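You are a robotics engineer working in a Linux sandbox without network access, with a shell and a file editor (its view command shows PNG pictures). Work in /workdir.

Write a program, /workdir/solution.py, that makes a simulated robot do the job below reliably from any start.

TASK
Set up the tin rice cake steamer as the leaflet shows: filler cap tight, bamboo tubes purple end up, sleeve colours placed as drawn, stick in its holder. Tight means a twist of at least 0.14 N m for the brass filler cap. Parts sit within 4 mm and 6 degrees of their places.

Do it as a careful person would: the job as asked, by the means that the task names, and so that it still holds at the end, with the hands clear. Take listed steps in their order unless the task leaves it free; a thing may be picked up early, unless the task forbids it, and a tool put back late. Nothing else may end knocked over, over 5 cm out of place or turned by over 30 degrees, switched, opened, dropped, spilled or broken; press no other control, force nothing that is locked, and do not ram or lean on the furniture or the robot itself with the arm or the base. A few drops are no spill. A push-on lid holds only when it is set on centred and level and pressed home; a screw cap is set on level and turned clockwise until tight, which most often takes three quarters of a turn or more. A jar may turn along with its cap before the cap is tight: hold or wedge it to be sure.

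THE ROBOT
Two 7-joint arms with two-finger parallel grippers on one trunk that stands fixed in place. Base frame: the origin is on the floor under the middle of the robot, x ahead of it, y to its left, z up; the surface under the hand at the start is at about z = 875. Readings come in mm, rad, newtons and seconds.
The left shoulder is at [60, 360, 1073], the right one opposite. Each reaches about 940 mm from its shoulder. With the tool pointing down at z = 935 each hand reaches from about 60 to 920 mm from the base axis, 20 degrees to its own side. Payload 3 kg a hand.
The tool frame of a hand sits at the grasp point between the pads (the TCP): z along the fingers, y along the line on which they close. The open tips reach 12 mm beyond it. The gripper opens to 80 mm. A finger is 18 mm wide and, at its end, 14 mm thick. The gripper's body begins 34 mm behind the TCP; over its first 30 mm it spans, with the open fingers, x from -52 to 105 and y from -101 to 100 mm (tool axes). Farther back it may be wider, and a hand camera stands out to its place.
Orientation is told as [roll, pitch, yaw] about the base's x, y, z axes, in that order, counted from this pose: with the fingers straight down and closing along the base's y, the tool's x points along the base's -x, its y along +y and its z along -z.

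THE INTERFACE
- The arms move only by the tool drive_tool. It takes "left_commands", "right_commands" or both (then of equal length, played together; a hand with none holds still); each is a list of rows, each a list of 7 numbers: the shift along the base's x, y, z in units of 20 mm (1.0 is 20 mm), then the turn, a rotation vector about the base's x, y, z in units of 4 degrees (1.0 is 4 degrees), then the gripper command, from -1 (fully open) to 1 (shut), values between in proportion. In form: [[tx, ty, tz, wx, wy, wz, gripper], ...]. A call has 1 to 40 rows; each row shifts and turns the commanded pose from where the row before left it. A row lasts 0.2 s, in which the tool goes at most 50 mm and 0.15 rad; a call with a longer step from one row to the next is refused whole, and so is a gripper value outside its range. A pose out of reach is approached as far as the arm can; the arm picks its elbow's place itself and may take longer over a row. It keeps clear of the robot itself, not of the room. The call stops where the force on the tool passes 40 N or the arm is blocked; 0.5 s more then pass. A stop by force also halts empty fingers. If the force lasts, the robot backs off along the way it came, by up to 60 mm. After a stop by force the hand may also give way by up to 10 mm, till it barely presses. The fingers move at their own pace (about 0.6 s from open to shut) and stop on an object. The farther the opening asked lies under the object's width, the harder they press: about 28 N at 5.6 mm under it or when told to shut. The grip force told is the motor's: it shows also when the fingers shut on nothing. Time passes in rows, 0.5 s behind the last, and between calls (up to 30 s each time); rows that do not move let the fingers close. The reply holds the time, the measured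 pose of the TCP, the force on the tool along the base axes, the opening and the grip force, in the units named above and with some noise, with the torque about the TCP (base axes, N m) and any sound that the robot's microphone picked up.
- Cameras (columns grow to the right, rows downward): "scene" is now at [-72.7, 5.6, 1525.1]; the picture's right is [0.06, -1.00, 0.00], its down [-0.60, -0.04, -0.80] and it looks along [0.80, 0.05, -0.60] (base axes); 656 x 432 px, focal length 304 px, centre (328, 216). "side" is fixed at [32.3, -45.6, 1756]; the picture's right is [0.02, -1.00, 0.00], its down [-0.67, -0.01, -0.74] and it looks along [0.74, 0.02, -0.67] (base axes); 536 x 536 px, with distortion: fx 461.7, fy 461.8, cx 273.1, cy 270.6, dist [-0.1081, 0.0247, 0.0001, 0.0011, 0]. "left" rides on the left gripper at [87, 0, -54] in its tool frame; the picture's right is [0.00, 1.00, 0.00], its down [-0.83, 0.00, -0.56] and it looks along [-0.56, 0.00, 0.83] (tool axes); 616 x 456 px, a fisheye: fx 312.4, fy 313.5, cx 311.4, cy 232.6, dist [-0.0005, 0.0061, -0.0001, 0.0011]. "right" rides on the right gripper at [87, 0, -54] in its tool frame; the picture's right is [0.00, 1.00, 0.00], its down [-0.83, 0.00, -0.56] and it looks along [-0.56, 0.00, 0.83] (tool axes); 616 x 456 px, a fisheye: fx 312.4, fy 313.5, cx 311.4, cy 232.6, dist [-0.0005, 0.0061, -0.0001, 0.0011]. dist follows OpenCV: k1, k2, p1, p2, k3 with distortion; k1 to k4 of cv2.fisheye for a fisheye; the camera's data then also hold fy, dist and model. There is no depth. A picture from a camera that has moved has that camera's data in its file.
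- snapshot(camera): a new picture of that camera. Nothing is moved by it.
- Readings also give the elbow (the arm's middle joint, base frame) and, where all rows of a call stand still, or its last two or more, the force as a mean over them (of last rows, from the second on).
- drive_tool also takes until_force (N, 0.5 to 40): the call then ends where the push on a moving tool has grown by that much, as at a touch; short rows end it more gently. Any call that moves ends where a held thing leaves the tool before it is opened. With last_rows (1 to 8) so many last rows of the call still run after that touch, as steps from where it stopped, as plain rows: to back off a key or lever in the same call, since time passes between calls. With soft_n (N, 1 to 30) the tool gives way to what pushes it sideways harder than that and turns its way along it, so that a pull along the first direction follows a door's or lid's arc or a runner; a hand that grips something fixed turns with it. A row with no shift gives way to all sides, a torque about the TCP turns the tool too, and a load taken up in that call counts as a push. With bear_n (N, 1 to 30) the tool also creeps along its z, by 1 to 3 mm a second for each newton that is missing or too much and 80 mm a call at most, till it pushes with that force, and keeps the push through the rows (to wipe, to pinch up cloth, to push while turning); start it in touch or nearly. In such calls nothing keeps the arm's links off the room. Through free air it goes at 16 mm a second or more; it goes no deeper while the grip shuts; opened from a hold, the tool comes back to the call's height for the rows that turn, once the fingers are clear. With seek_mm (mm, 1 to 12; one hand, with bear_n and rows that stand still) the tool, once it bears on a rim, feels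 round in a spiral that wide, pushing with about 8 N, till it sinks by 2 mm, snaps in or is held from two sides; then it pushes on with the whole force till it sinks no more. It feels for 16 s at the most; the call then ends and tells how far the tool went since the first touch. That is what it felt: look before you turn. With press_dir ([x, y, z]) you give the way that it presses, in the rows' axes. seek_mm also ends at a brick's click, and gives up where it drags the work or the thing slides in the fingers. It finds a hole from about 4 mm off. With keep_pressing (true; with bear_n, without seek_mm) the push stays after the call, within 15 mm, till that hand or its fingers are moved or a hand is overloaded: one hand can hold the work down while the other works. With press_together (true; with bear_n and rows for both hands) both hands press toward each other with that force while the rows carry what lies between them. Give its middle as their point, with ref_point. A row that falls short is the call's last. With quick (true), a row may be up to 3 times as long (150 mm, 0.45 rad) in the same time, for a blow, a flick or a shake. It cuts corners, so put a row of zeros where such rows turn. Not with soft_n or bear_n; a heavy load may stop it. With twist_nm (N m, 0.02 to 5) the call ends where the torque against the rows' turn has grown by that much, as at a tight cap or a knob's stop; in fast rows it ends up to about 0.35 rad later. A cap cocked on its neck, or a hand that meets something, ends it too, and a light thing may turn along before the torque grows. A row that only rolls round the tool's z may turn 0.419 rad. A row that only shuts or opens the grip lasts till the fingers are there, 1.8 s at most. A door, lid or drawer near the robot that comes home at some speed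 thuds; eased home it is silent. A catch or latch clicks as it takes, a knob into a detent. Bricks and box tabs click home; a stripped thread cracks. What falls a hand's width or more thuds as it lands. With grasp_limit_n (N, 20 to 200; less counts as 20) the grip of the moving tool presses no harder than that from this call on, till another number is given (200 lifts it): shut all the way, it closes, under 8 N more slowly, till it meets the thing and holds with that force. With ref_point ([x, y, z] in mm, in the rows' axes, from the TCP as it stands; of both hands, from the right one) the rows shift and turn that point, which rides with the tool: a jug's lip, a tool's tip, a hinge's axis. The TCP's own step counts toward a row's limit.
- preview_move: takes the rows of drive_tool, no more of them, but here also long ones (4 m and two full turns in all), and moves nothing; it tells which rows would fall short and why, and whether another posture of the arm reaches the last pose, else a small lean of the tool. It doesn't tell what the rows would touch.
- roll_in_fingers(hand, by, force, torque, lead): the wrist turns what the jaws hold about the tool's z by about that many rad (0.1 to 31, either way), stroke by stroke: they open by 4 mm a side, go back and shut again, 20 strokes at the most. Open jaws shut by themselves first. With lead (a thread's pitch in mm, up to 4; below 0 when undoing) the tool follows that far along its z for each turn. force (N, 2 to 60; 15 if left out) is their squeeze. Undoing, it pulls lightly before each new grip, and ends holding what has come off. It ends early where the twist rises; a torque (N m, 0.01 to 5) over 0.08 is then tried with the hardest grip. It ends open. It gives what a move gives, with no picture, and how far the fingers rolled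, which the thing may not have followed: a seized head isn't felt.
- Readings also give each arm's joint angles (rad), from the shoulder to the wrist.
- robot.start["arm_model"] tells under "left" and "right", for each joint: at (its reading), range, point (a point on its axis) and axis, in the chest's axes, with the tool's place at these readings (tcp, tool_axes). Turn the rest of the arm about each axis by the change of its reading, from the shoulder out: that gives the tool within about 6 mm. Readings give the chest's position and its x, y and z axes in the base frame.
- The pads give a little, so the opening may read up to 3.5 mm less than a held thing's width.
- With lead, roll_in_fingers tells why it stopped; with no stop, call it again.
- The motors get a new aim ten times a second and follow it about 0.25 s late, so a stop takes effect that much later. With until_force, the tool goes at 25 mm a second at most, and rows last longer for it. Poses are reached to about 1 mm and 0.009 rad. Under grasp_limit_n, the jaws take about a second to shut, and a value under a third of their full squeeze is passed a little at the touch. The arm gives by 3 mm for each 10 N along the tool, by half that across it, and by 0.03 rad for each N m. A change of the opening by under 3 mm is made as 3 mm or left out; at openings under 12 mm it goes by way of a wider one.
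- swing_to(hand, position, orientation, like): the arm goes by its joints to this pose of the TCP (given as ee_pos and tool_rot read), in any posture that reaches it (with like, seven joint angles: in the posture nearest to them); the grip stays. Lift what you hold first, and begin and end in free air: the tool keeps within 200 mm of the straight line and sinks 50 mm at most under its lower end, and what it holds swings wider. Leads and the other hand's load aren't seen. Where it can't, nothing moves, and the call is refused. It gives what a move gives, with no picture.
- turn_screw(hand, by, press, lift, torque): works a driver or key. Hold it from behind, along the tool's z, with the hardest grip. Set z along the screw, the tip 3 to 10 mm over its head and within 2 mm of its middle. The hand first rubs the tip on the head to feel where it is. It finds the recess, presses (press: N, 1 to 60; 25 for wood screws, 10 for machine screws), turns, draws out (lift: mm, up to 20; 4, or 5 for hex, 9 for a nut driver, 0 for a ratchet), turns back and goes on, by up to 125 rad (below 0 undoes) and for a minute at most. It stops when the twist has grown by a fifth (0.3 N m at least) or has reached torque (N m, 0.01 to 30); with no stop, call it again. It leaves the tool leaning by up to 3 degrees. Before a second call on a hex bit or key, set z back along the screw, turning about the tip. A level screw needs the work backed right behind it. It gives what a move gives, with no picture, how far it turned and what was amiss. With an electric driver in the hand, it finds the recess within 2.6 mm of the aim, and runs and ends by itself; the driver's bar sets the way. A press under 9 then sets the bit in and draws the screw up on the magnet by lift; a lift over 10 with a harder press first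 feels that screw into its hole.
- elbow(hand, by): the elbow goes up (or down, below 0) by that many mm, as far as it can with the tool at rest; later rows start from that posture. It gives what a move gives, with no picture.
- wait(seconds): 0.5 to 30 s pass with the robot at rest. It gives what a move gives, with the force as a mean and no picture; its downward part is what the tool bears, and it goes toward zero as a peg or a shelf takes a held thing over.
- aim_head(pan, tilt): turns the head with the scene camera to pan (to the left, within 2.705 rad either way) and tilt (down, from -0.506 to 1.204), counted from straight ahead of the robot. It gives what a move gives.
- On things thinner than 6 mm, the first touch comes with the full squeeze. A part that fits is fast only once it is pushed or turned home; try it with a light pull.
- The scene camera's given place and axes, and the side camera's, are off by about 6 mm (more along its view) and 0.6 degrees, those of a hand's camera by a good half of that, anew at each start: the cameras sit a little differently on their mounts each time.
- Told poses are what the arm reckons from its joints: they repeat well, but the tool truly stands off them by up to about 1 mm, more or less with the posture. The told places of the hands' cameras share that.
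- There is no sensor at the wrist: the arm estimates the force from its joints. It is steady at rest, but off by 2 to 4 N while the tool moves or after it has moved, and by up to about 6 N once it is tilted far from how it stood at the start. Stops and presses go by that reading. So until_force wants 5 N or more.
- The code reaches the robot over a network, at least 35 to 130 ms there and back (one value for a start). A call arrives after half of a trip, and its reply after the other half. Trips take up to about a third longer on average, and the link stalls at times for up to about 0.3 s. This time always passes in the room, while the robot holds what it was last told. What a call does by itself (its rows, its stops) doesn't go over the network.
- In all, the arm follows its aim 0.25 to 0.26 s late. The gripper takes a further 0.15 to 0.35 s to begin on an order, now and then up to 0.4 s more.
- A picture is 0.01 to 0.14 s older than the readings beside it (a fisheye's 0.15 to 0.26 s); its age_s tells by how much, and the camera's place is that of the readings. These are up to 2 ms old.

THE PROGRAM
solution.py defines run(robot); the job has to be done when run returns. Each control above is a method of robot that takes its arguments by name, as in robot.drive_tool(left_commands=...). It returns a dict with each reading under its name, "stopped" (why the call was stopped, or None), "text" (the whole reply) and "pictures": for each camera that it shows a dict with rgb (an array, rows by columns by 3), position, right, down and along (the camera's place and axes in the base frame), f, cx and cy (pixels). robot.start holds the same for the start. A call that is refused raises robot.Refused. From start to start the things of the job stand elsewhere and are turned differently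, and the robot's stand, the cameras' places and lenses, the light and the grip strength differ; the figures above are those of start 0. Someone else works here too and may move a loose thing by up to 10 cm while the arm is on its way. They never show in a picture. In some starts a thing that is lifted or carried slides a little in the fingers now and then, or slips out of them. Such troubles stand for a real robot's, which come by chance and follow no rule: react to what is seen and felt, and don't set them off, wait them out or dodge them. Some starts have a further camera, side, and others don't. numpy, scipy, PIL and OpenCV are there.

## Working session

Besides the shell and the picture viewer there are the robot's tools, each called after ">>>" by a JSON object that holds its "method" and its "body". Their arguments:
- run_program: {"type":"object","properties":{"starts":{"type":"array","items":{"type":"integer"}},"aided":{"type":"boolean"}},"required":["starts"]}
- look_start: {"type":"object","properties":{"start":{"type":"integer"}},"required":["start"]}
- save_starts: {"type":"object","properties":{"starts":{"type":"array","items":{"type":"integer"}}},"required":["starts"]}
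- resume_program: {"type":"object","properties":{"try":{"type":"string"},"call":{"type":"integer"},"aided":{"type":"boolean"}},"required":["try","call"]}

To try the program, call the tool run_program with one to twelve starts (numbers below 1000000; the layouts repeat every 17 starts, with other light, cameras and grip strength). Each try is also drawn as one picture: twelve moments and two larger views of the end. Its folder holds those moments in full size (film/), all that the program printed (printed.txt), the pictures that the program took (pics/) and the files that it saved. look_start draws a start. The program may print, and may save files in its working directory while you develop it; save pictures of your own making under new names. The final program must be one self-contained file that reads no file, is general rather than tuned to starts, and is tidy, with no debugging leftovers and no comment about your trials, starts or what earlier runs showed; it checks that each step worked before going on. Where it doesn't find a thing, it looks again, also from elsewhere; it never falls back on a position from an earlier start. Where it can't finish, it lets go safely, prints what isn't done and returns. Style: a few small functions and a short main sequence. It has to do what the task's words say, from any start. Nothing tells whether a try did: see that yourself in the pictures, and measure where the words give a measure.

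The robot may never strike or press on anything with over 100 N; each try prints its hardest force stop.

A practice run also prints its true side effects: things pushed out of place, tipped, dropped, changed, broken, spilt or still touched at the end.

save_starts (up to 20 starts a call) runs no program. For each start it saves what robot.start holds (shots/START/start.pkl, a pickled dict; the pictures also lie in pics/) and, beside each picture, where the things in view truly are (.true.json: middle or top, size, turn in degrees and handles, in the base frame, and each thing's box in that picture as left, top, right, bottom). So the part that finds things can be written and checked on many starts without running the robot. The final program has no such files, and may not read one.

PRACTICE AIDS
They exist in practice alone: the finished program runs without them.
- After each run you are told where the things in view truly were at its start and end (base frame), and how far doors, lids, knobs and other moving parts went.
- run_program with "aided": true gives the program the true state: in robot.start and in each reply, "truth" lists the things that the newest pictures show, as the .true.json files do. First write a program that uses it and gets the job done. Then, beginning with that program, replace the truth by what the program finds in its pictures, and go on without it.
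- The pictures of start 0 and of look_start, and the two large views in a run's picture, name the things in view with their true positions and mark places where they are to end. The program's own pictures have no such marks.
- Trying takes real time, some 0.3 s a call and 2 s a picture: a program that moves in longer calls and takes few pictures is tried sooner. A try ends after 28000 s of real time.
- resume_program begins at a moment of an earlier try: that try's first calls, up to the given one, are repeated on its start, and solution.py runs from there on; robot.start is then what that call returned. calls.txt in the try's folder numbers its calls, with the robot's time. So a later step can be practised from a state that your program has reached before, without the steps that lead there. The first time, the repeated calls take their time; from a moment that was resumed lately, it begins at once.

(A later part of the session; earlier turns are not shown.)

>>> {"method": "resume_program", "body": {"try": "038_start49", "call": 471, "aided": true}}

```text
start 49: the program ran to its end; ended at 899 s after 25 calls; force stops 0; side effects: none; picture: runs/040_start49/film.png
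truly, at the start (base frame, mm): tin steamer boiler middle [667.0, 195.0, 935.0], turned -94.0 degrees; tin nozzle lid middle [695.0, -56.0, 898.0], turned -54.0 degrees; bamboo tube middle [754.0, -206.0, 956.0], turned -89.0 degrees; cloth grip sleeve middle [652.0, -244.0, 916.0], turned -89.0 degrees; bamboo tube middle [756.0, -262.0, 956.0], turned -89.0 degrees; cloth grip sleeve middle [654.0, -308.0, 916.0], turned -89.0 degrees; bamboo tube middle [757.0, -318.0, 956.0], turned -89.0 degrees; cloth grip sleeve middle [651.0, -180.0, 916.0], turned -89.0 degrees; push stick middle [756.0, -364.0, 969.0], turned -89.0 degrees; brass filler cap middle [658.0, -362.0, 897.0], turned -89.0 degrees; steamer parts tray middle [698.0, -174.0, 892.0], turned -89.0 degrees
truly, at the end (base frame, mm): tin steamer boiler middle [667.0, 195.0, 935.0], turned -94.0 degrees; tin nozzle lid middle [666.0, 196.0, 990.0], turned -94.0 degrees; bamboo tube middle [690.0, 239.0, 1058.0], turned 9.0 degrees; cloth grip sleeve middle [616.0, 199.0, 1042.0], turned -54.0 degrees; bamboo tube middle [685.0, 149.0, 1058.0], turned 16.0 degrees; cloth grip sleeve middle [685.0, 149.0, 1042.0], turned -11.0 degrees; bamboo tube middle [616.0, 199.0, 1058.0], turned 13.0 degrees; cloth grip sleeve middle [691.0, 239.0, 1042.0], turned -56.0 degrees; push stick middle [602.0, 127.0, 987.0], turned -46.0 degrees; brass filler cap middle [722.0, 191.0, 1000.0], turned -179.0 degrees; ice block middle [861.0, 138.0, 896.0], turned 180.0 degrees; steamer leaflet middle [690.0, 568.0, 1008.0], turned -88.0 degrees; ice block middle [885.0, 90.0, 896.0], turned 180.0 degrees; ice tub middle [885.0, 115.0, 890.0], turned 180.0 degrees; ice block middle [909.0, 138.0, 896.0], turned 180.0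 degrees; melamine bowl middle [885.0, 275.0, 903.0], turned 180.0 degrees
start [600.9, 126.0, 1058.4] 15.0 [([600.0, 125.0, 986.0], 0)]
open [600.8, 126.0, 1058.4] 27.0 [([602.0, 127.0, 987.0], 2)]
wait [600.8, 126.0, 1058.4] 27.0 [([602.0, 127.0, 987.0], 2)]
wait [600.9, 126.0, 1058.4] 27.0 [([602.0, 127.0, 987.0], 2)]
wait [600.8, 126.0, 1058.4] 27.0 [([602.0, 127.0, 987.0], 2)]
wait [600.9, 126.0, 1058.4] 27.0 [([602.0, 127.0, 987.0], 2)]
up [600.5, 125.1, 1118.4] 27.0 [([602.0, 127.0, 987.0], 2)]
wait [600.4, 125.3, 1118.3] 27.0 [([602.0, 127.0, 987.0], 2)]
wait [600.4, 125.3, 1118.2] 27.0 [([602.0, 127.0, 987.0], 2)]
wait [600.4, 125.3, 1118.2] 27.0 [([602.0, 127.0, 987.0], 2)]
wait [600.4, 125.3, 1118.2] 27.0 [([602.0, 127.0, 987.0], 2)]
wait [600.4, 125.3, 1118.2] 27.0 [([602.0, 127.0, 987.0], 2)]
wait [600.4, 125.3, 1118.2] 27.0 [([602.0, 127.0, 987.0], 2)]
```

```bash
cd /workdir; cat > solution.py <<'E'
import numpy as np
def run(robot):
    def show(tag,r):
        s=robot.snapshot(camera='right')
        print(tag,r['right_ee_pos'],r['right_width'],r['right_ft_force'],[(t['centre'],t['tilt']) for t in s['truth'] if 'stick' in t['name']])
    def go(d,g=0,turn=(0,0,0)): return robot.drive_tool(right_commands=[[*(np.array(d)/20).tolist(),*(np.array(turn)/4).tolist(),1-g/40]]+[[0]*6+[1-g/40]]*3)
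    show('lift',go((0,0,1)))
    show('open',go((0,0,0),27))
    show('wait',robot.wait(seconds=2))
    show('regrip',go((0,0,0),0)); show('regrip',go((0,0,0),0))
    show('open',go((0,0,0),27))
    show('up',robot.drive_tool(right_commands=[[0,0,.6,0,0,0,1-27/40]]*5))
E
```

```text
(no output)
```

>>> {"method": "resume_program", "body": {"try": "038_start49", "call": 471, "aided": true}}

```text
start 49: the program ran to its end; ended at 838 s after 14 calls; force stops 0; side effects: none; picture: runs/041_start49/film.png
truly, at the start (base frame, mm): tin steamer boiler middle [667.0, 195.0, 935.0], turned -94.0 degrees; tin nozzle lid middle [695.0, -56.0, 898.0], turned -54.0 degrees; bamboo tube middle [754.0, -206.0, 956.0], turned -89.0 degrees; cloth grip sleeve middle [652.0, -244.0, 916.0], turned -89.0 degrees; bamboo tube middle [756.0, -262.0, 956.0], turned -89.0 degrees; cloth grip sleeve middle [654.0, -308.0, 916.0], turned -89.0 degrees; bamboo tube middle [757.0, -318.0, 956.0], turned -89.0 degrees; cloth grip sleeve middle [651.0, -180.0, 916.0], turned -89.0 degrees; push stick middle [756.0, -364.0, 969.0], turned -89.0 degrees; brass filler cap middle [658.0, -362.0, 897.0], turned -89.0 degrees; steamer parts tray middle [698.0, -174.0, 892.0], turned -89.0 degrees
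truly, at the end (base frame, mm): tin steamer boiler middle [667.0, 195.0, 935.0], turned -94.0 degrees; tin nozzle lid middle [666.0, 196.0, 990.0], turned -94.0 degrees; bamboo tube middle [690.0, 239.0, 1058.0], turned 9.0 degrees; cloth grip sleeve middle [616.0, 199.0, 1042.0], turned -54.0 degrees; bamboo tube middle [684.0, 149.0, 1058.0], turned 16.0 degrees; cloth grip sleeve middle [685.0, 149.0, 1042.0], turned -11.0 degrees; bamboo tube middle [616.0, 199.0, 1058.0], turned 13.0 degrees; cloth grip sleeve middle [691.0, 239.0, 1042.0], turned -56.0 degrees; push stick middle [602.0, 128.0, 987.0], turned -46.0 degrees; brass filler cap middle [722.0, 191.0, 1000.0], turned -179.0 degrees; ice block middle [861.0, 138.0, 896.0], turned 180.0 degrees; steamer leaflet middle [690.0, 568.0, 1008.0], turned -88.0 degrees; ice block middle [885.0, 90.0, 896.0], turned 180.0 degrees; ice tub middle [885.0, 115.0, 890.0], turned 180.0 degrees; ice block middle [909.0, 138.0, 896.0], turned 180.0 degrees; melamine bowl middle [885.0, 275.0, 903.0], turned 180.0 degrees
lift [600.7, 126.0, 1059.3] 15.0 [0.4, 0.1, -0.2] [([600.0, 125.0, 988.0], 0)]
open [600.4, 125.6, 1059.4] 27.0 [0.5, 0.2, -0.1] [([601.0, 126.0, 986.0], 0)]
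wait [600.4, 125.6, 1059.4] 27.0 [0.5, 0.2, -0.1] [([601.0, 126.0, 986.0], 0)]
regrip [600.4, 125.6, 1059.5] 15.0 [0.5, 0.2, -0.1] [([601.0, 126.0, 986.0], 0)]
regrip [600.4, 125.6, 1059.5] 15.0 [0.6, 0.0, -0.1] [([601.0, 126.0, 986.0], 0)]
open [600.4, 125.6, 1059.5] 27.0 [0.6, 0.1, -0.1] [([602.0, 128.0, 987.0], 2)]
up [600.5, 125.8, 1119.6] 27.0 [-0.1, 0.4, -2.0] [([602.0, 128.0, 987.0], 2)]
```

```bash
cd /workdir; sed -n 1,330p dev/main.py
```

```text
"""Set up the rice cake steamer as its leaflet shows: lid, filler cap, tubes, sleeves, stick.

Parts are found by matching models made of circles and cylinders to the hand cameras' pictures.
The right hand passes parts to the left one by way of the spot that the lid leaves free on the tray.
Lengths are in mm and angles in degrees. A hand's attitude is its (heading, forward lean).
"""
from contextlib import contextmanager, suppress
from dataclasses import dataclass, replace
from itertools import product

import cv2
import numpy as np
from numpy.linalg import norm
from scipy.spatial.transform import Rotation

UP, FLAT = np.array([0., 0., 1.]), np.array([1., 1., 0.])
COUNTER, TRAY = 875, 881
HEIGHTS = {'boiler': COUNTER, 'leaflet': 936}
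TIGHT = .14                 # N m
TRIES = 8


class Mishap(Exception):
    """Something did not go as planned; the step may be tried again."""


@contextmanager
def tolerated(title):
    try:
        yield
    except Mishap as mishap:
        print(f'{title}: {mishap}')


def polar(radius, angle):
    angle = np.radians(angle)
    return radius * np.stack([np.cos(angle), np.sin(angle), 0 * angle], -1)


def turned(vector):
    return Rotation.from_rotvec(np.asarray(vector, float), degrees=True).as_matrix()


def turn_between(old, new):
    return Rotation.from_matrix(new @ old.T).as_rotvec(degrees=True)


def bearing(vector):
    return np.degrees(np.arctan2(vector[1], vector[0]))


def wrapped(angle):
    return (angle + 180) % 360 - 180


def unit(vectors):
    return vectors / (norm(vectors, axis=-1, keepdims=True) + 1e-12)


def grid(radius, step):
    line = np.arange(-(radius // step), radius // step + 1) * step
    return np.array([(x, y, 0.) for x in line for y in line])


def box(*sides, step):
    lines = [np.linspace(low, high, int((high - low) / step) + 2) for low, high in sides]
    return np.array(list(product(*lines)))


# ---------------------------------------------------------------- the parts

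@dataclass(eq=False)
class Shape:
    """A part in its own frame: the origin is the middle of its foot, z points up along it."""
    solids: list = ()       # cylinders: x, y, radius, bottom, top, radius of the bore
    rings: list = ()        # circles that show as edges: x, y, radius, z
    paint: list = ()        # circles that show in a colour: x, y, radius, z, colour
    lit: list = ()          # the same for a part that lies, if its flank looks lighter then
    foot: list = ()         # more rings, which give weight to the foot of a part in the hand
    bulk: list = ()         # more cylinders, only to keep clear of
    matt: bool = True       # whether the sides of the cylinders show as edges
    keyed: bool = False     # whether its heading matters
    least: float = .42      # the likeness from which it counts as seen
    grip: tuple = ()        # height of the grip, width there, leans of the hand
    play: list = ((0, 0, 0),)   # turns by which it may be off its known pose
    mark: object = None     # a shape that shows at one of its ends only

    @property
    def length(self):
        return self.solids[0][3] + self.solids[-1][4]


SOCKETS = [polar(50, angle)[:2] for angle in (65, -65, 180)]
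PIPE_AT, HOLDER_AT = polar(55, 0)[:2], polar(96.5, -130)[:2]
SCALE = .415                # of the leaflet's view from above
SWIVEL = [UP * angle for angle in (0, -6, 6)]

BOILER = Shape([(0, 0, 79.5, 0, 105, 77.5), (*PIPE_AT, 8.7, 20, 118, 0), (*HOLDER_AT, 8.2, 25, 83, 0)],
               [(0, 0, 76.7, 105.8), (0, 0, 79.9, 105), (*PIPE_AT, 5.5, 120), (*HOLDER_AT, 5.7, 84)],
               [(0, 0, 76, 85, 'tin'), (*PIPE_AT, 3, 105, 'warm')],
               bulk=[(0, y, 30, 0, 93, 0) for y in (-90, 90)], keyed=True, play=SWIVEL)
PIPE = Shape([(0, 0, 8.7, -11, -3, 0)], [(0, 0, 5.5, 0)], [(0, 0, 7, -2, 'warm')])
HOLDER = Shape([(0, 0, 8.2, -59, -1, 0)], [(0, 0, 5.7, 0)], [(0, 0, 2, 0, 'dark')], matt=False)
LID = Shape([(0, 0, 82.6, 8.5, 10, 0)] + [(*at, 19, 10, 34, 18) for at in SOCKETS],
            [(0, 0, 82.6, 10.1), (*PIPE_AT, 9.9, 10.3)]
            + [(*at, *ring) for at in SOCKETS for ring in ((15.9, 32.3), (19.2, 33.3), (4.7, 10.6))],
            [(0, 0, 74, 10, 'tin')], foot=[(0, 0, 83.4, 9.5)] + [(*at, 20.4, 10.8) for at in SOCKETS],
            bulk=[(0, 0, 77, 0, 10, 0)], matt=False, keyed=True, play=SWIVEL, grip=(26, 39, (10, 20)))
CAP = Shape([(0, 0, 15.9, 1, 31, 0)], [(0, 0, 15.5, 31.8), (0, 0, 15.7, .8)], [(0, 0, 9, 20, 'brass')],
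            grip=(27, 31, (12, 0, 24)), mark=Shape(rings=[(0, 0, 10, 0)]))
TUBE = Shape([(0, 0, 15, 2, 148, 11)], [(0, 0, 13.7, 150.1), (0, 0, 11, 150.2), (0, 0, 14.8, 1)],
             [(0, 0, 5, 145, 'purple'), (0, 0, 12.5, 148, 'warm'), (0, 0, 8, 60, 'warm')],
             grip=(132, 30, (20, 30)), mark=Shape([], [(0, 0, 11, 150)], [(0, 0, 4, 146, 'purple')]))
SLEEVES = {colour: Shape([(0, 0, 20.5, 1, 70, 18.5)],
                         [(0, 0, 20.4, 69.8), (0, 0, 15.7, 68.5), (0, 0, 20.5, 61), (0, 0, 20.8, 9.7), (0, 0, 20.4, .8)],
                         [(0, 0, 18.8, 68, colour)], grip=(64, 40, (20, 30))) for colour in ('red', 'blue', 'yellow')}
STICK = Shape([(0, 0, 4, 2, 139, 0), (0, 0, 8, 142, 174, 0)], [(0, 0, 6.8, 175.4), (0, 0, 7.4, 141), (0, 0, 3.9, .8)],
              [(0, 0, 3, 146, 'brown'), (0, 0, 3, 172, 'warm'), (0, 0, 1, 110, 'warm')],
              [(0, 0, 4, 149, 'tan'), (0, 0, 4, 165, 'tan'), (0, 0, 1, 30, 'pale'), (0, 0, 1, 110, 'pale')],
              [(0, 0, 3.9, .8)] * 3, least=.35, grip=(159, 15, (28, 38)), play=grid(3, 3))
LEAFLET = Shape([], [(0, 0, 34.5, 0), (*SCALE * PIPE_AT, 6.7, 0)] + [(*SCALE * at, 8.7, 0) for at in SOCKETS],
                [(*SCALE * PIPE_AT, 3, 0, 'warm')] + [(*SCALE * at, 1.5, 0, 'purple') for at in SOCKETS],
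                bulk=[(x, y, 35, -120, 0, 0) for x in range(-40, 215, 35) for y in range(-30, 200, 55)], least=.3)
TUBES = ['left tube', 'right tube', 'front tube']
SHAPES = {'boiler': BOILER, 'leaflet': LEAFLET, 'pipe': PIPE, 'holder': HOLDER, 'lid': LID, **dict.fromkeys(TUBES, TUBE),
          **{colour + ' sleeve': shape for colour, shape in SLEEVES.items()}, 'cap': CAP, 'stick': STICK}
PARTS = [name for name, shape in SHAPES.items() if shape.grip]

# The least and the most hue, saturation and brightness; white has the brightness 1.
COLOURS = {'tin': ((-30, 0, 0), (330, .3, 9)), 'dark': ((-30, 0, 0), (330, 1, .35)), 'warm': ((20, .35, 0), (50, 1, 9)),
           'brass': ((32, .62, .12), (50, 1, 9)), 'brown': ((18, .4, 0), (40, 1, .4)),
           'tan': ((18, .4, 0), (38, 1, .58)), 'pale': ((32, .35, .35), (50, 1, 9)),
           'purple': ((255, .22, 0), (330, 1, 9)), 'yellow': ((33, .4, 0), (55, 1, 9)),
           'red': ((-25, .25, 0), (15, 1, 9)), 'blue': ((200, .2, 0), (250, 1, 9))}

# How freely a fit may shift a thing along x, y and z and turn it about them.
LEVEL, LOOSE, HELD, FREE = (5, 5, .3, 0, 0, 3), (5, 5, 2, .7, .7, 3), (3, 3, 3, 1, 1, 0), (5, 5, 3, 3, 3, 3)


class Thing:
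    """A shape at a place. score tells how well it was last seen there; a lost thing is no longer there."""

    def __init__(self, shape, at, axes=np.eye(3)):
        self.shape, self.at, self.axes = shape, np.array(at, float), axes
        self.score, self.lost = 0, False

    @property
    def heading(self):
        return bearing(self.axes[:, 0])

    @property
    def tilt(self):
        return np.degrees(np.arccos(np.clip(self.axes[2, 2], -1, 1)))

    @property
    def lying(self):
        return self.tilt > 45

    @property
    def middle(self):
        return self.point(UP * self.shape.length / 2)

    def standing(self, height):
        return Thing(self.shape, self.at * FLAT + height * UP, turned(UP * self.heading))

    def flipped(self):
        return Thing(self.shape, self.point(UP * self.shape.length), self.axes * (1, -1, -1))

    def point(self, local):
        return self.at + np.asarray(local, float) @ self.axes.T

    def local(self, points):
        return (points - self.at) @ self.axes

    def distance(self, points):
        x, y, radius, bottom, top, _ = np.array([*self.shape.solids, *self.shape.bulk]).T
        u, v, w = self.local(points).T[..., None]
        return np.maximum(np.hypot(u - x, v - y) - radius, np.maximum(w - top, bottom - w)).min()

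    def hides(self, points, eye):
        """Tell for each point whether this thing is in its way to the eye."""
        points = self.local(points)
        rays, hidden = unit(self.local(eye) - points) + 1e-9, np.zeros(len(points), bool)
        for x, y, radius, bottom, top, bore in self.shape.solids:
            off, flat = points[:, :2] - (x, y), (rays[:, :2] ** 2).sum(1)
            nearest = -(off * rays[:, :2]).sum(1) / flat
            miss = (off ** 2).sum(1) - flat * nearest ** 2
            half = np.sqrt(np.maximum((radius - .4) ** 2 - miss, 0) / flat)
            ends = np.sort((np.array([[bottom + .3], [top - .3]]) - points[:, 2]) / rays[:, 2], 0)
            enters, leaves = np.maximum(nearest - half, ends[0]).clip(0), np.minimum(nearest + half, ends[1])
            hidden |= (enters < leaves) & (miss + flat * np.maximum(nearest - enters, leaves - nearest) ** 2 > bore ** 2)
        return hidden

    def outline(self, eye, others=(), gap=2.5):
        """Give points on the edges that the eye can see, and the way that the edge runs at each."""
        points, ways = [], []
        for x, y, radius, z in self.shape.rings:
            angles = np.linspace(0, 360, int(25 * radius ** .5 / gap), endpoint=False)
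            points.append((x, y, z) + polar(radius, angles))
            ways.append(polar(1, angles + 90))
        for (x, y, radius, bottom, top, _), side in product(self.shape.solids if self.shape.matt else (), (-1, 1)):
            sight = self.local(eye)[:2] - (x, y)
            if norm(sight) > radius:
                heights = np.arange(bottom + 2, top - 1, 1.5 * gap)[:, None]
                angle = bearing(sight) + side * np.degrees(np.arccos(radius / norm(sight)))
                points.append((x, y, 0) + polar(radius, angle) + heights * UP)
                ways.append(0 * heights + UP)
        points, ways = self.point(np.vstack(points)), np.vstack(ways) @ self.axes.T
        seen = ~np.any([thing.hides(points, eye) for thing in (self, *others)], 0)
        return points[seen], ways[seen]


def laid(shape, floor, way):
    """Give a shape that lies with its middle over a point of the floor and its top toward a bearing."""
    return Thing(shape, floor + UP * shape.solids[-1][2] - polar(shape.length / 2, way), turned(UP * way) @ turned((0, 90, 0)))


def joined(base, parts):
    """Give one thing made of a base and the parts that stand upright on it."""
    solids, rings = list(base.shape.solids), list(base.shape.rings)
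    for part in parts:
        x, y, z = base.local(part.at)
        solids += [np.add(solid, (x, y, 0, z, z, 0)) for solid in part.shape.solids]
        rings += [np.add(ring, (x, y, 0, z)) for ring in part.shape.rings]
    return Thing(replace(base.shape, solids=solids, rings=rings), base.at, base.axes)


# ---------------------------------------------------------------- seeing

def sample(image, pixels, outside=0):
    return cv2.remap(image, pixels.astype(np.float32), None, cv2.INTER_LINEAR, borderValue=outside)


class View:
    """A hand camera's picture. mount is the shift and turn by which the camera sits off its told place."""

    def __init__(self, picture, mount):
        self.picture, self.mount = picture, mount
        self.told = Rotation.from_matrix([picture[axis] for axis in ('right', 'down', 'along')]).as_matrix()
        rgb = picture['rgb'].astype(np.float32)
        white = rgb[rgb.min(2) >= np.percentile(rgb.min(2), 70)].mean(0)
        self.rgb = cv2.GaussianBlur(rgb / white, (0, 0), .7)
        across, down = (cv2.Sobel(self.rgb, -1, *order, scale=1 / 8) for order in ((1, 0), (0, 1)))
        grain = np.dstack([(across ** 2 - down ** 2).sum(2), 2 * (across * down).sum(2)])
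        self.grain = cv2.GaussianBlur(grain / ((across ** 2 + down ** 2).sum(2, keepdims=True) + .02 ** 2), (0, 0), 1)
        hsv = cv2.cvtColor(self.rgb, cv2.COLOR_RGB2HSV)
        hsv[..., 0] = (hsv[..., 0] + 30) % 360 - 30
        self.masks = {colour: cv2.inRange(hsv, *bounds) for colour, bounds in COLOURS.items()}

    @property
    def eye(self):
        return self.picture['position'] + self.mount[:3] @ self.told

    def project(self, points):
        lens, ahead = self.picture, (points - self.eye) @ (self.told.T @ turned(self.mount[3:]))
        aside = np.hypot(ahead[..., 0], ahead[..., 1]) + 1e-9
        angle = np.arctan2(aside, ahead[..., 2])
        scale = angle * np.polyval([*lens['dist'][::-1], 1], angle ** 2) / aside
        return ahead[..., :2] * scale[..., None] * (lens['f'], lens['fy']) + (lens['cx'], lens['cy'])

    def shows(self, pixels):
        return ((pixels > 4) & (pixels < np.array(self.rgb.shape[1::-1]) - 5)).all(-1)

    def normals(self, points, ways):
        return unit(self.project(points + .1 * ways) - self.project(points))[:, ::-1] * (1, -1)

    def edges(self, pixels, normals, reach):
        """Tell how far along each normal the best edge lies, and how plain it is."""
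        steps = np.arange(-reach - .5, reach + .6, .5)
        line = sample(self.rgb, pixels[:, None] + steps[:, None] * normals[:, None])
        slope, steps = norm(line[:, 2:] - line[:, :-2], axis=2), steps[2:-2]
        before, here, after = slope[:, :-2], slope[:, 1:-1], slope[:, 2:]
        peaks = (here > before) * (here >= after) * np.sqrt(here) * np.exp(-(steps / reach) ** 2)
        best = np.arange(len(pixels)), peaks.argmax(1)
        shift = steps[best[1]] + .25 * (before - after)[best] / np.minimum((before - 2 * here + after)[best], -1e-9)
        found = (peaks[best] > 0) & self.shows(pixels)
        return found * shift, found * here[best] ** 2 / (here[best] ** 2 + .04 ** 2)

    def misfit(self, thing, others, reach):
        """Give for each point of the outline: how it follows the thing and the mount, its miss, its weight."""
        points, ways = thing.outline(self.eye, others)
        if not len(points):
            return np.zeros((0, 14))
        pixels, normals = self.project(points), self.normals(points, ways)
        slope = np.stack([((self.project(points + step) - pixels) * normals).sum(1) * 10 for step in .1 * np.eye(3)], 1)
        return np.column_stack([slope, np.radians(np.cross(points - thing.at, slope)), -slope @ self.told.T,
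                                -np.radians(np.cross(points - self.eye, slope)) @ self.told.T,
                                *self.edges(pixels, normals, reach)])

    def likeness(self, thing, others=(), shifts=np.zeros((1, 3))):
        """Rate, up to 1, how well edges and colours agree with the thing at each of the shifts."""
        points, ways = thing.outline(self.eye, others, gap=4)
        if not len(points):
            return np.zeros(len(shifts))
        x, y = self.normals(points, ways).T
        score = (sample(self.grain, self.project(points + shifts[:, None])) * np.c_[x * x - y * y, 2 * x * y]).sum((1, 2))
        whole = len(thing.outline(self.eye, gap=4)[0] if others else points)
        score /= max(self.shows(self.project(points)).sum(), .4 * whole)
        for x, y, radius, z, colour in thing.lying and thing.shape.lit or thing.shape.paint:
            if colour != 'purple' or unit(thing.local(self.eye) - (x, y, z))[2] > .3:
                points = thing.point((x, y, z) + polar(radius, np.arange(0, 360, 30))) + shifts[:, None]
                score *= np.minimum(1, .2 + sample(self.masks[colour], self.project(points), 255).mean(1) / 200)
        return score


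def fit(views, thing, give, others=(), reaches=(6, 4, 3, 2.5, 2.5), mount_give=(0,) * 6):
    """Move the thing, and with mount_give the camera too, till its outline lies on the pictures' edges."""
    give, total = np.r_[give, mount_give], np.zeros(12)
    for reach in reaches:
        table = np.vstack([view.misfit(thing, others, reach) for view in views])
        rows, misses, step = table[:, :12] * give, table[:, 12], np.zeros(12)
        for scale in np.linspace(1, .25, 6) * reach:
            weighted = rows.T * table[:, 13] / (2 + 2 * ((misses - rows @ step) / scale) ** 2) ** 2
            step = np.linalg.solve(weighted @ rows + np.eye(12), weighted @ misses - total)
        total += step
        step *= give
        thing.at, thing.axes = thing.at + step[:3], turned(step[3:6]) @ thing.axes
        views[0].mount += step[6:]


def detect(views, poses, radius, give, others=(), doubt=1):
    """Find a thing within a radius of one of the given poses, or give None."""
    shape, shifts, guesses, wide = poses[0].shape, grid(min(radius, 25), 2), [], radius > 25

    def free(thing):
        return not wide or all(other.distance(thing.point(np.outer((.5, .9), UP * shape.length))) > 8 for other in others)

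    for pose, cell in product(poses, grid(radius + 24, 50)):
        thing = Thing(shape, pose.at + cell, pose.axes)
        if not wide or views[0].shows(views[0].project(thing.point(UP * shape.rings[0][3]))):
```

```bash
cd /workdir; sed -n 331,660p dev/main.py
```

```text
            thing.at += shifts[views[0].likeness(thing, () if wide else others, shifts).argmax()]
            if free(thing):
                guesses.append((sum(view.likeness(thing)[0] for view in views), thing))
    guesses = [thing for _, thing in sorted(guesses, key=lambda guess: -guess[0])[:12]]
    for thing in guesses:
        fit(views, thing, give, others)
        thing.score = np.mean([view.likeness(thing, others) for view in views]) * free(thing)
    return max((thing for thing in guesses if thing.score >= shape.least * doubt), key=lambda thing: thing.score, default=None)


def discover(views, shape, around, others):
    """Find a shape that stands anywhere near a point, at its height, or give None."""
    if shape is LEAFLET:
        poses = [Thing(shape, around, turned(UP * heading) @ turned((0, -60, 0))) for heading in (-12, 0, 12)]
        return detect(views, poses, 300, FREE)
    if not shape.keyed:
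        return detect(views, [Thing(shape, around)], 300, LOOSE, others)
    rim = replace(shape, solids=shape.solids[:1], rings=shape.rings[:1], paint=shape.paint[:1])
    rim = detect(views, [Thing(rim, around)], 300, LOOSE)
    return rim and detect(views, [Thing(shape, rim.at, turned(UP * heading)) for heading in range(0, 360, 5)], 3, LOOSE, others)


def discover_fallen(views, shape, around, others):
    """Find a shape that lies on the tray or the counter near a point, or give None."""
    poses = [laid(shape, around * FLAT + UP * (TRAY + COUNTER) / 2, way) for way in range(0, 360, 6)]
    return detect(views, poses, 200, FREE, others, doubt=.8)


def refind_held(view, thing, pinch, across):
    """Give the pose of a thing that may have slid or swung about the point where it is pinched."""
    shape, guesses = replace(thing.shape, rings=[*thing.shape.rings, *thing.shape.foot]), []
    slides = np.arange(-32, 8)[:, None] * thing.axes[:, 2]
    for ahead, turn in product((-4, 0, 4), np.unique(np.multiply(shape.play, FLAT), axis=0)):
        at = pinch + turned(turn) @ (thing.at - pinch) + ahead * np.cross(across, thing.axes[:, 2])
        guess = Thing(shape, at, turned(turn) @ thing.axes)
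        guess.at += slides[view.likeness(guess, shifts=slides).argmax()]
        fit([view], guess, HELD, reaches=(8, 6, 4, 3, 2.5, 2.5))
        misses, weights = view.misfit(guess, (), 3).T[12:]
        guesses.append((np.mean(weights / (1 + misses ** 2)) - .003 * norm(guess.at - thing.at), guess.at, guess.axes))
    return max(guesses, key=lambda guess: guess[0])[1:]


# ---------------------------------------------------------------- moving

DOWN = np.diag([-1., 1., -1.])
CAMERA, GAZE = np.array([87., 0., -54.]), unit(np.array([-.4, 0., 1.]))
BODY = np.vstack([box((-32, 32), (-102, 102), (-90, -34), step=14), box((32, 105), (-16, 16), (-75, -34), step=14),
                  box((-50, -46), (-20, 20), (-70, -46), step=14), box((-55, 55), (-55, 55), (-260, -100), step=40)])
FINGER = np.vstack([box((-9, 9), (0, 14), (-8, 12), step=10), box((-10, 10), (8, 26), (-34, -18), step=10)])
STRETCH = 700               # of the arm from its shoulder, less the wrist's offset
NUDGES = [0 * UP, *polar(1.8, np.array([0, 180, 90, 270]))]


def tool_axes(attitude):
    return turned(UP * attitude[0]) @ turned((0, -attitude[1], 0)) @ DOWN


class Hand:
    """An arm with its gripper and camera. at, attitude and axes are its commanded pose."""

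    def __init__(self, robot, side):
        self.robot, self.side, self.reply = robot, side, robot.start
        self.outward = 1 if side == 'left' else -1
        self.shoulder = np.array(robot.start['chest position']) + (60, 360 * self.outward, 0)
        self.home, self.posture = np.array([520., 380 * self.outward, 1210]), self.read('joint angles')
        self.mount, self.attitude, self.opening = np.zeros(6), np.zeros(2), 80
        self.load = self.hold = self.origin = None
        self.take_pose()

    def read(self, name):
        return np.array(self.reply[f'{self.side}_{name}'], float)

    def take_pose(self):
        self.at = self.read('ee_pos')
        self.axes = Rotation.from_euler('xyz', self.read('tool_rot')).as_matrix() @ DOWN
        heading = self.attitude[0] + wrapped(bearing(self.axes[:, 1]) - 90 - self.attitude[0])
        self.attitude = np.array([heading, bearing((-self.axes[2, 2], self.axes[:, 2] @ polar(1, heading)))])

    def commands(self, rows):
        return {self.side + '_commands': [[*map(float, row), 1 - self.opening / 40] for row in rows]}

    def plan(self, to, attitude, step=35, turn=7):
        askew, swing = turn_between(tool_axes(self.attitude), self.axes), attitude - self.attitude
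        shares = np.linspace(0, 1, int(max(norm(to - self.at) / step, (abs(swing).sum() + norm(askew)) / turn)) + 2)
        axes = [turned(askew * (1 - share)) @ tool_axes(self.attitude + share * swing) for share in shares]
        return [[*(to - self.at) * shares[1] / 20, *turn_between(old, new) / 4] for old, new in zip(axes, axes[1:])]

    def move(self, to, attitude=None, step=35, turn=7, rest=3, **guard):
        """Go straight to a pose. With a guard, tell whether a touch ended the move."""
        attitude = self.attitude if attitude is None else np.array(attitude, float)
        rows = self.plan(to, attitude, step, turn) + [[0] * 6] * rest
        for first in range(0, len(rows), 40):
            self.reply = self.robot.drive_tool(**self.commands(rows[first:first + 40]), **guard)
            if self.reply['stopped']:
                break
        stopped, short = self.reply['stopped'], 'out of reach' in self.reply['text'] and norm(self.read('ee_pos') - to) > 2
        self.at, self.attitude, self.axes = np.array(to, float), attitude, tool_axes(attitude)
        if stopped or short or norm(self.read('ee_pos') - to) > 1.6:
            self.take_pose()
        if self.load:
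            self.load.at, self.load.axes = self.at + self.axes @ self.hold.at, self.axes @ self.hold.axes
            if 'left the tool' in (stopped or '') or self.read('width') < self.load.shape.grip[1] - 6:
                self.load.lost, self.load = True, None
                raise Mishap('it slipped out of the fingers')
        if (stopped and not guard) or (short and not stopped):
            raise Mishap(f'the {self.side} arm did not get through')
        return bool(stopped)

    def relax(self):
        """Bring the shoulder back to its usual posture, if it has drifted far from that."""
        if abs(self.read('joint angles') - self.posture)[[0, 2]].sum() > 1.2:
            with suppress(self.robot.Refused):
                self.reply = self.robot.swing_to(hand=self.side, position=self.at.tolist(), like=self.posture.tolist(),
                                                 orientation=self.read('tool_rot').tolist())
                self.take_pose()

    def open(self, opening):
        self.opening, self.load = opening, None
        self.reply = self.robot.drive_tool(**self.commands([[0] * 6]))

    def grip(self, width):
        self.open(0)
        if abs(self.read('width') - width) > 4:
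            self.open(width + 14)
            raise Mishap('the fingers missed it')

    def carry(self, thing):
        """Note how a thing sits in the fingers."""
        self.load, self.hold = thing, Thing(thing.shape, (thing.at - self.at) @ self.axes, self.axes.T @ thing.axes)

    def placing(self, at, attitude):
        """Give the pose at an attitude that brings the load's foot to a point."""
        return at - tool_axes(attitude) @ self.hold.at, attitude

    def upright(self, at, heading):
        """Give the pose at a heading in which the load stands at a point, as upright as the camera's bracket allows."""
        lean = bearing((-self.hold.axes[2, 2], -self.hold.axes[0, 2]))
        return self.placing(at, (heading, min(lean, 14 + self.load.shape.grip[0] / 2)))

    def stances(self, at):
        return [self.upright(at, heading) for heading in self.headings(at)]

    def headings(self, at):
        """List the headings that the hand can take at a point, the easier first."""
        return [bearing(at - self.shoulder) + side for side in sorted(range(-110, 111, 10), key=abs)]

    def unwound(self, at, heading):
        """Add or take off a full turn, so that the heading is within the wrist's range at a point."""
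        middle = bearing(at - self.shoulder) - 45 * self.outward
        return middle + wrapped(heading - middle)

    def allows(self, at, attitude):
        """Tell whether the wrist stays on the shoulder's side of the hand, unless the hand leans little."""
        return abs(attitude[1]) < 20 or tool_axes(attitude)[:, 2] @ unit((at - self.shoulder) * FLAT) > .6 * np.sin(np.radians(abs(attitude[1])))

    def span(self, at):
        return norm((at - self.shoulder) * FLAT)

    def look(self):
        return View(self.robot.snapshot(camera=self.side)['pictures'][self.side], self.mount)

    def stretch(self, at, attitude):
        along = tool_axes(attitude)[:, 2]
        wrist = at - 207 * along - self.shoulder
        return np.hypot(wrist @ along, norm(np.cross(wrist, along)) - 88)

    def reaches(self, high, low, attitude):
        rows = self.plan(high, np.array(attitude, float), 80, 15) + [[*(low - high) / 20, 0, 0, 0]]
        return 'fall short' not in self.robot.preview_move(**self.commands(rows))['text']

    def room(self, at, attitude, things, opening=None):
        """Tell how far the hand would be from the things and the counter; with no opening given, its load too."""
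        finger = FINGER + (0, (opening or self.read('width')) / 2, 0)
        points = [BODY, finger, finger * (1, -1, 1)]
        if self.load and not opening:
            points += [self.hold.point((x, y, z) + polar(radius, np.arange(0, 360, 30)))
                       for x, y, radius, bottom, top, _ in (*self.load.shape.solids, *self.load.shape.bulk) for z in (bottom, top)]
        points = at + np.vstack(points) @ tool_axes(attitude).T
        return min([points[:, 2].min() - COUNTER] + [thing.distance(points) for thing in things])

    def merit(self, at, attitude, rise, things, opening):
        """Rate a pose by the room for the open hand, less what the arm lacks to reach it and to rise from it."""
        stretch = max(self.stretch(at, attitude), self.stretch(at + rise * UP, attitude))
        return min(self.room(at, attitude, things, opening), 12) + min(0, STRETCH - stretch)


# ---------------------------------------------------------------- the job

class Job:
    """What is known of the counter, and the moves that build the steamer on it."""

    def __init__(self, robot):
        self.robot, self.left, self.right = robot, Hand(robot, 'left'), Hand(robot, 'right')
        self.things, self.fitted, self.spare = {}, [], None
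        self.seats = {'lid': ('boiler', (0, 0, 98)), 'pipe': ('lid', (*PIPE_AT, 22)), 'holder': ('lid', (*HOLDER_AT, -14)),
                      'cap': ('pipe', (0, 0, -5)), 'stick': ('holder', (0, 0, -60)),
                      **{tube: ('lid', (*at, 10)) for tube, at in zip(TUBES, SOCKETS)}}

    def others(self, *names):
        return [thing for name, thing in self.things.items() if name not in names and not thing.lost]

    def nearer(self, at):
        return min((self.left, self.right), key=lambda hand: hand.span(at))

    def seat(self, name):
        base, place = self.seats[name]
        return Thing(SHAPES[name], self.things[base].point(place), turned(UP * self.things[base].heading))

    # -- getting about

    def travel(self, hand, to, attitude, alone=True):
        """Go to a pose by the lowest clear way, after the other hand has made room."""
        if alone:
            self.make_way(hand)
        things = [thing for thing in self.others() if thing is not hand.load]
        for height in np.arange(min(hand.at[2], to[2]), 1300, 10):
            start, end = (at * FLAT + UP * max(at[2], height) for at in (hand.at, to))
            if all(hand.room(start + share * (end - start), hand.attitude + share * (attitude - hand.attitude), things) > 10
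                   for share in np.linspace(0, 1, 16)):
                break
        if start[2] > hand.at[2] + 1:
            hand.move(start, step=25, rest=1)
        if end[2] > to[2] + 1:
            hand.move(end, attitude, rest=1)
        hand.move(to, attitude)

    def park(self, hand):
        if norm(hand.at - hand.home) > 5:
            self.travel(hand, hand.home, (0, 0), alone=False)
            hand.relax()

    def make_way(self, hand):
        self.park(self.right if hand is self.left else self.left)

    def choose(self, hand, options, rise, things, opening):
        """Pick from poses, the better first, one with room for the open hand and in reach from above."""
        self.make_way(hand)
        ranked = sorted(((hand.merit(*option, rise, things, opening) - .05 * rank, *option) for rank, option in enumerate(options)),
                        key=lambda option: -option[0])
        for _, at, attitude in ranked[:12]:
            if hand.room(at, attitude, things, opening) > 1 and hand.reaches(at + rise * UP, at, attitude):
                return at, attitude
        raise Mishap(f'there is no room for the {hand.side} hand')

    def look_at(self, hand, point, heading, distance, lean=0):
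        for farther, more in product((0, 40, 80), (0, 10, 20, 30)):
            attitude = (heading, lean + more)
            to = point - tool_axes(attitude) @ (CAMERA + (distance + farther) * GAZE)
            if hand.stretch(to, attitude) < STRETCH and hand.room(to, attitude, self.others(), 80) > 20:
                self.travel(hand, to, attitude)
                hand.open(80)
                return hand.look()
        raise Mishap(f'the {hand.side} hand cannot look there')

    # -- finding things

    def lookouts(self, hand, around):
        """Give pairs of views of the counter round a point, each from another side."""
        for offset, heading in ((0, 0), (-100, 30), (100, -30), (0, 60), (0, -60)):
            middle = around * FLAT + (0, offset, TRAY)
            with tolerated('While searching'):
                yield middle, [self.look_at(hand, middle + polar(side, heading + 90), heading, 410) for side in (-50, 50)]

    def search(self, hand, names, around, height=TRAY):
        """Look for things till all are found. A round part that was seen before may have fallen over since."""
        missing, decoys = list(names), []
        for middle, views in self.lookouts(hand, around):
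            for name in list(missing):
                shape, others = SHAPES[name], self.others(*missing)
                thing = discover(views, shape, middle * FLAT + UP * HEIGHTS.get(name, height), others)
                if name in self.things and shape.grip and not shape.keyed and not (thing and thing.score > .6):
                    fallen = discover_fallen(views, shape, middle, others + decoys)
                    if fallen and not (thing and thing.score > fallen.score):
                        decoys.append(fallen)
                        thing = self.examine(fallen, others) or thing
                if thing:
                    self.things[name] = thing
                    missing.remove(name)
            if not missing:
                return
        raise Mishap('cannot find the ' + ', '.join(missing))

    def examine(self, thing, others):
        """Look closely along a lying part. Give it with its top at the right end, or None if it isn't there."""
        mark = thing.shape.mark
        for hand in sorted((self.left, self.right), key=lambda hand: hand.span(thing.middle)):
            ahead = bearing(thing.middle - hand.shoulder)
            side = wrapped(2 * (bearing(thing.axes[:, 2]) - ahead)) / 2
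            with tolerated('While looking closely'):
                views = [self.look_at(hand, thing.middle, ahead + turn, 220, lean=20) for turn in (side, side - np.copysign(50, side))]
                found = detect(views, [thing], 14, FREE, others, doubt=.9)
                if found and mark:
                    near, far = sorted((found, found.flipped()), key=lambda end: norm(end.point(UP * mark.rings[0][3]) - views[0].eye))
                    return near if views[0].likeness(Thing(mark, near.at, near.axes), shifts=grid(2, 1)).max() > .4 else far
                if found:
                    return found

    def sight(self, views, name, radius, give, near=None, doubt=1):
        """Find a thing again near its known place, and tell whether it is there."""
        near = near or self.things[name]
        poses = [Thing(near.shape, near.at, turned(turn) @ near.axes) for turn in near.shape.play]
        found = list(filter(None, (detect(views, [pose], radius, give, self.others(name, 'boiler'), doubt) for pose in poses)))
        if found:
            self.things[name] = max(found, key=lambda thing: thing.score - .02 * norm(turn_between(near.axes, thing.axes)))
        return bool(found)

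    def calibrate(self, hand):
        """Learn how the camera sits on the hand, from views of the lid all round, near and far."""
        lid = self.things['lid'] = self.things['lid'].standing(TRAY)
        ahead = bearing(lid.at - hand.shoulder)
        views = [self.look_at(hand, lid.at, ahead + side, distance)
                 for side, distance in ((55, 270), (0, 360), (-55, 270), (-20, 170))]
        fit(views, lid, (30, 30, .3, 0, 0, 10), self.others('lid'), (14, 12, 10, 8, 6, 6, 4, 3, 2.5, 2.5), (3, 3, 3, .35, .35, .35))
        if min(view.likeness(lid) for view in views) < LID.least:
            hand.mount[:] = 0
            raise Mishap('the views of the lid do not agree')

    def survey(self):
        self.search(self.left, ['boiler', 'leaflet'], np.array([700, 280, 0]))
        self.search(self.right, PARTS, np.array([700, -180, 0]))
        self.calibrate(self.right)
        self.calibrate(self.left)
        tubes = sorted((self.things[name] for name in TUBES), key=lambda tube: -tube.at[1])
        self.things.update(zip(TUBES, tubes))
        holes = [thing.at[:2] for thing in (*tubes, self.things['stick'])]
        line = np.linspace(holes[0] + 10 * unit(holes[0] - holes[-1]), holes[-1], 8)
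        rack = Shape([(*at, 26, 0, 28, 0) for at in holes], bulk=[(*at, 32, 0, 28, 0) for at in line])
        self.things['rack'] = Thing(rack, TRAY * UP)
        self.spare = self.things['lid'].at.copy()
```

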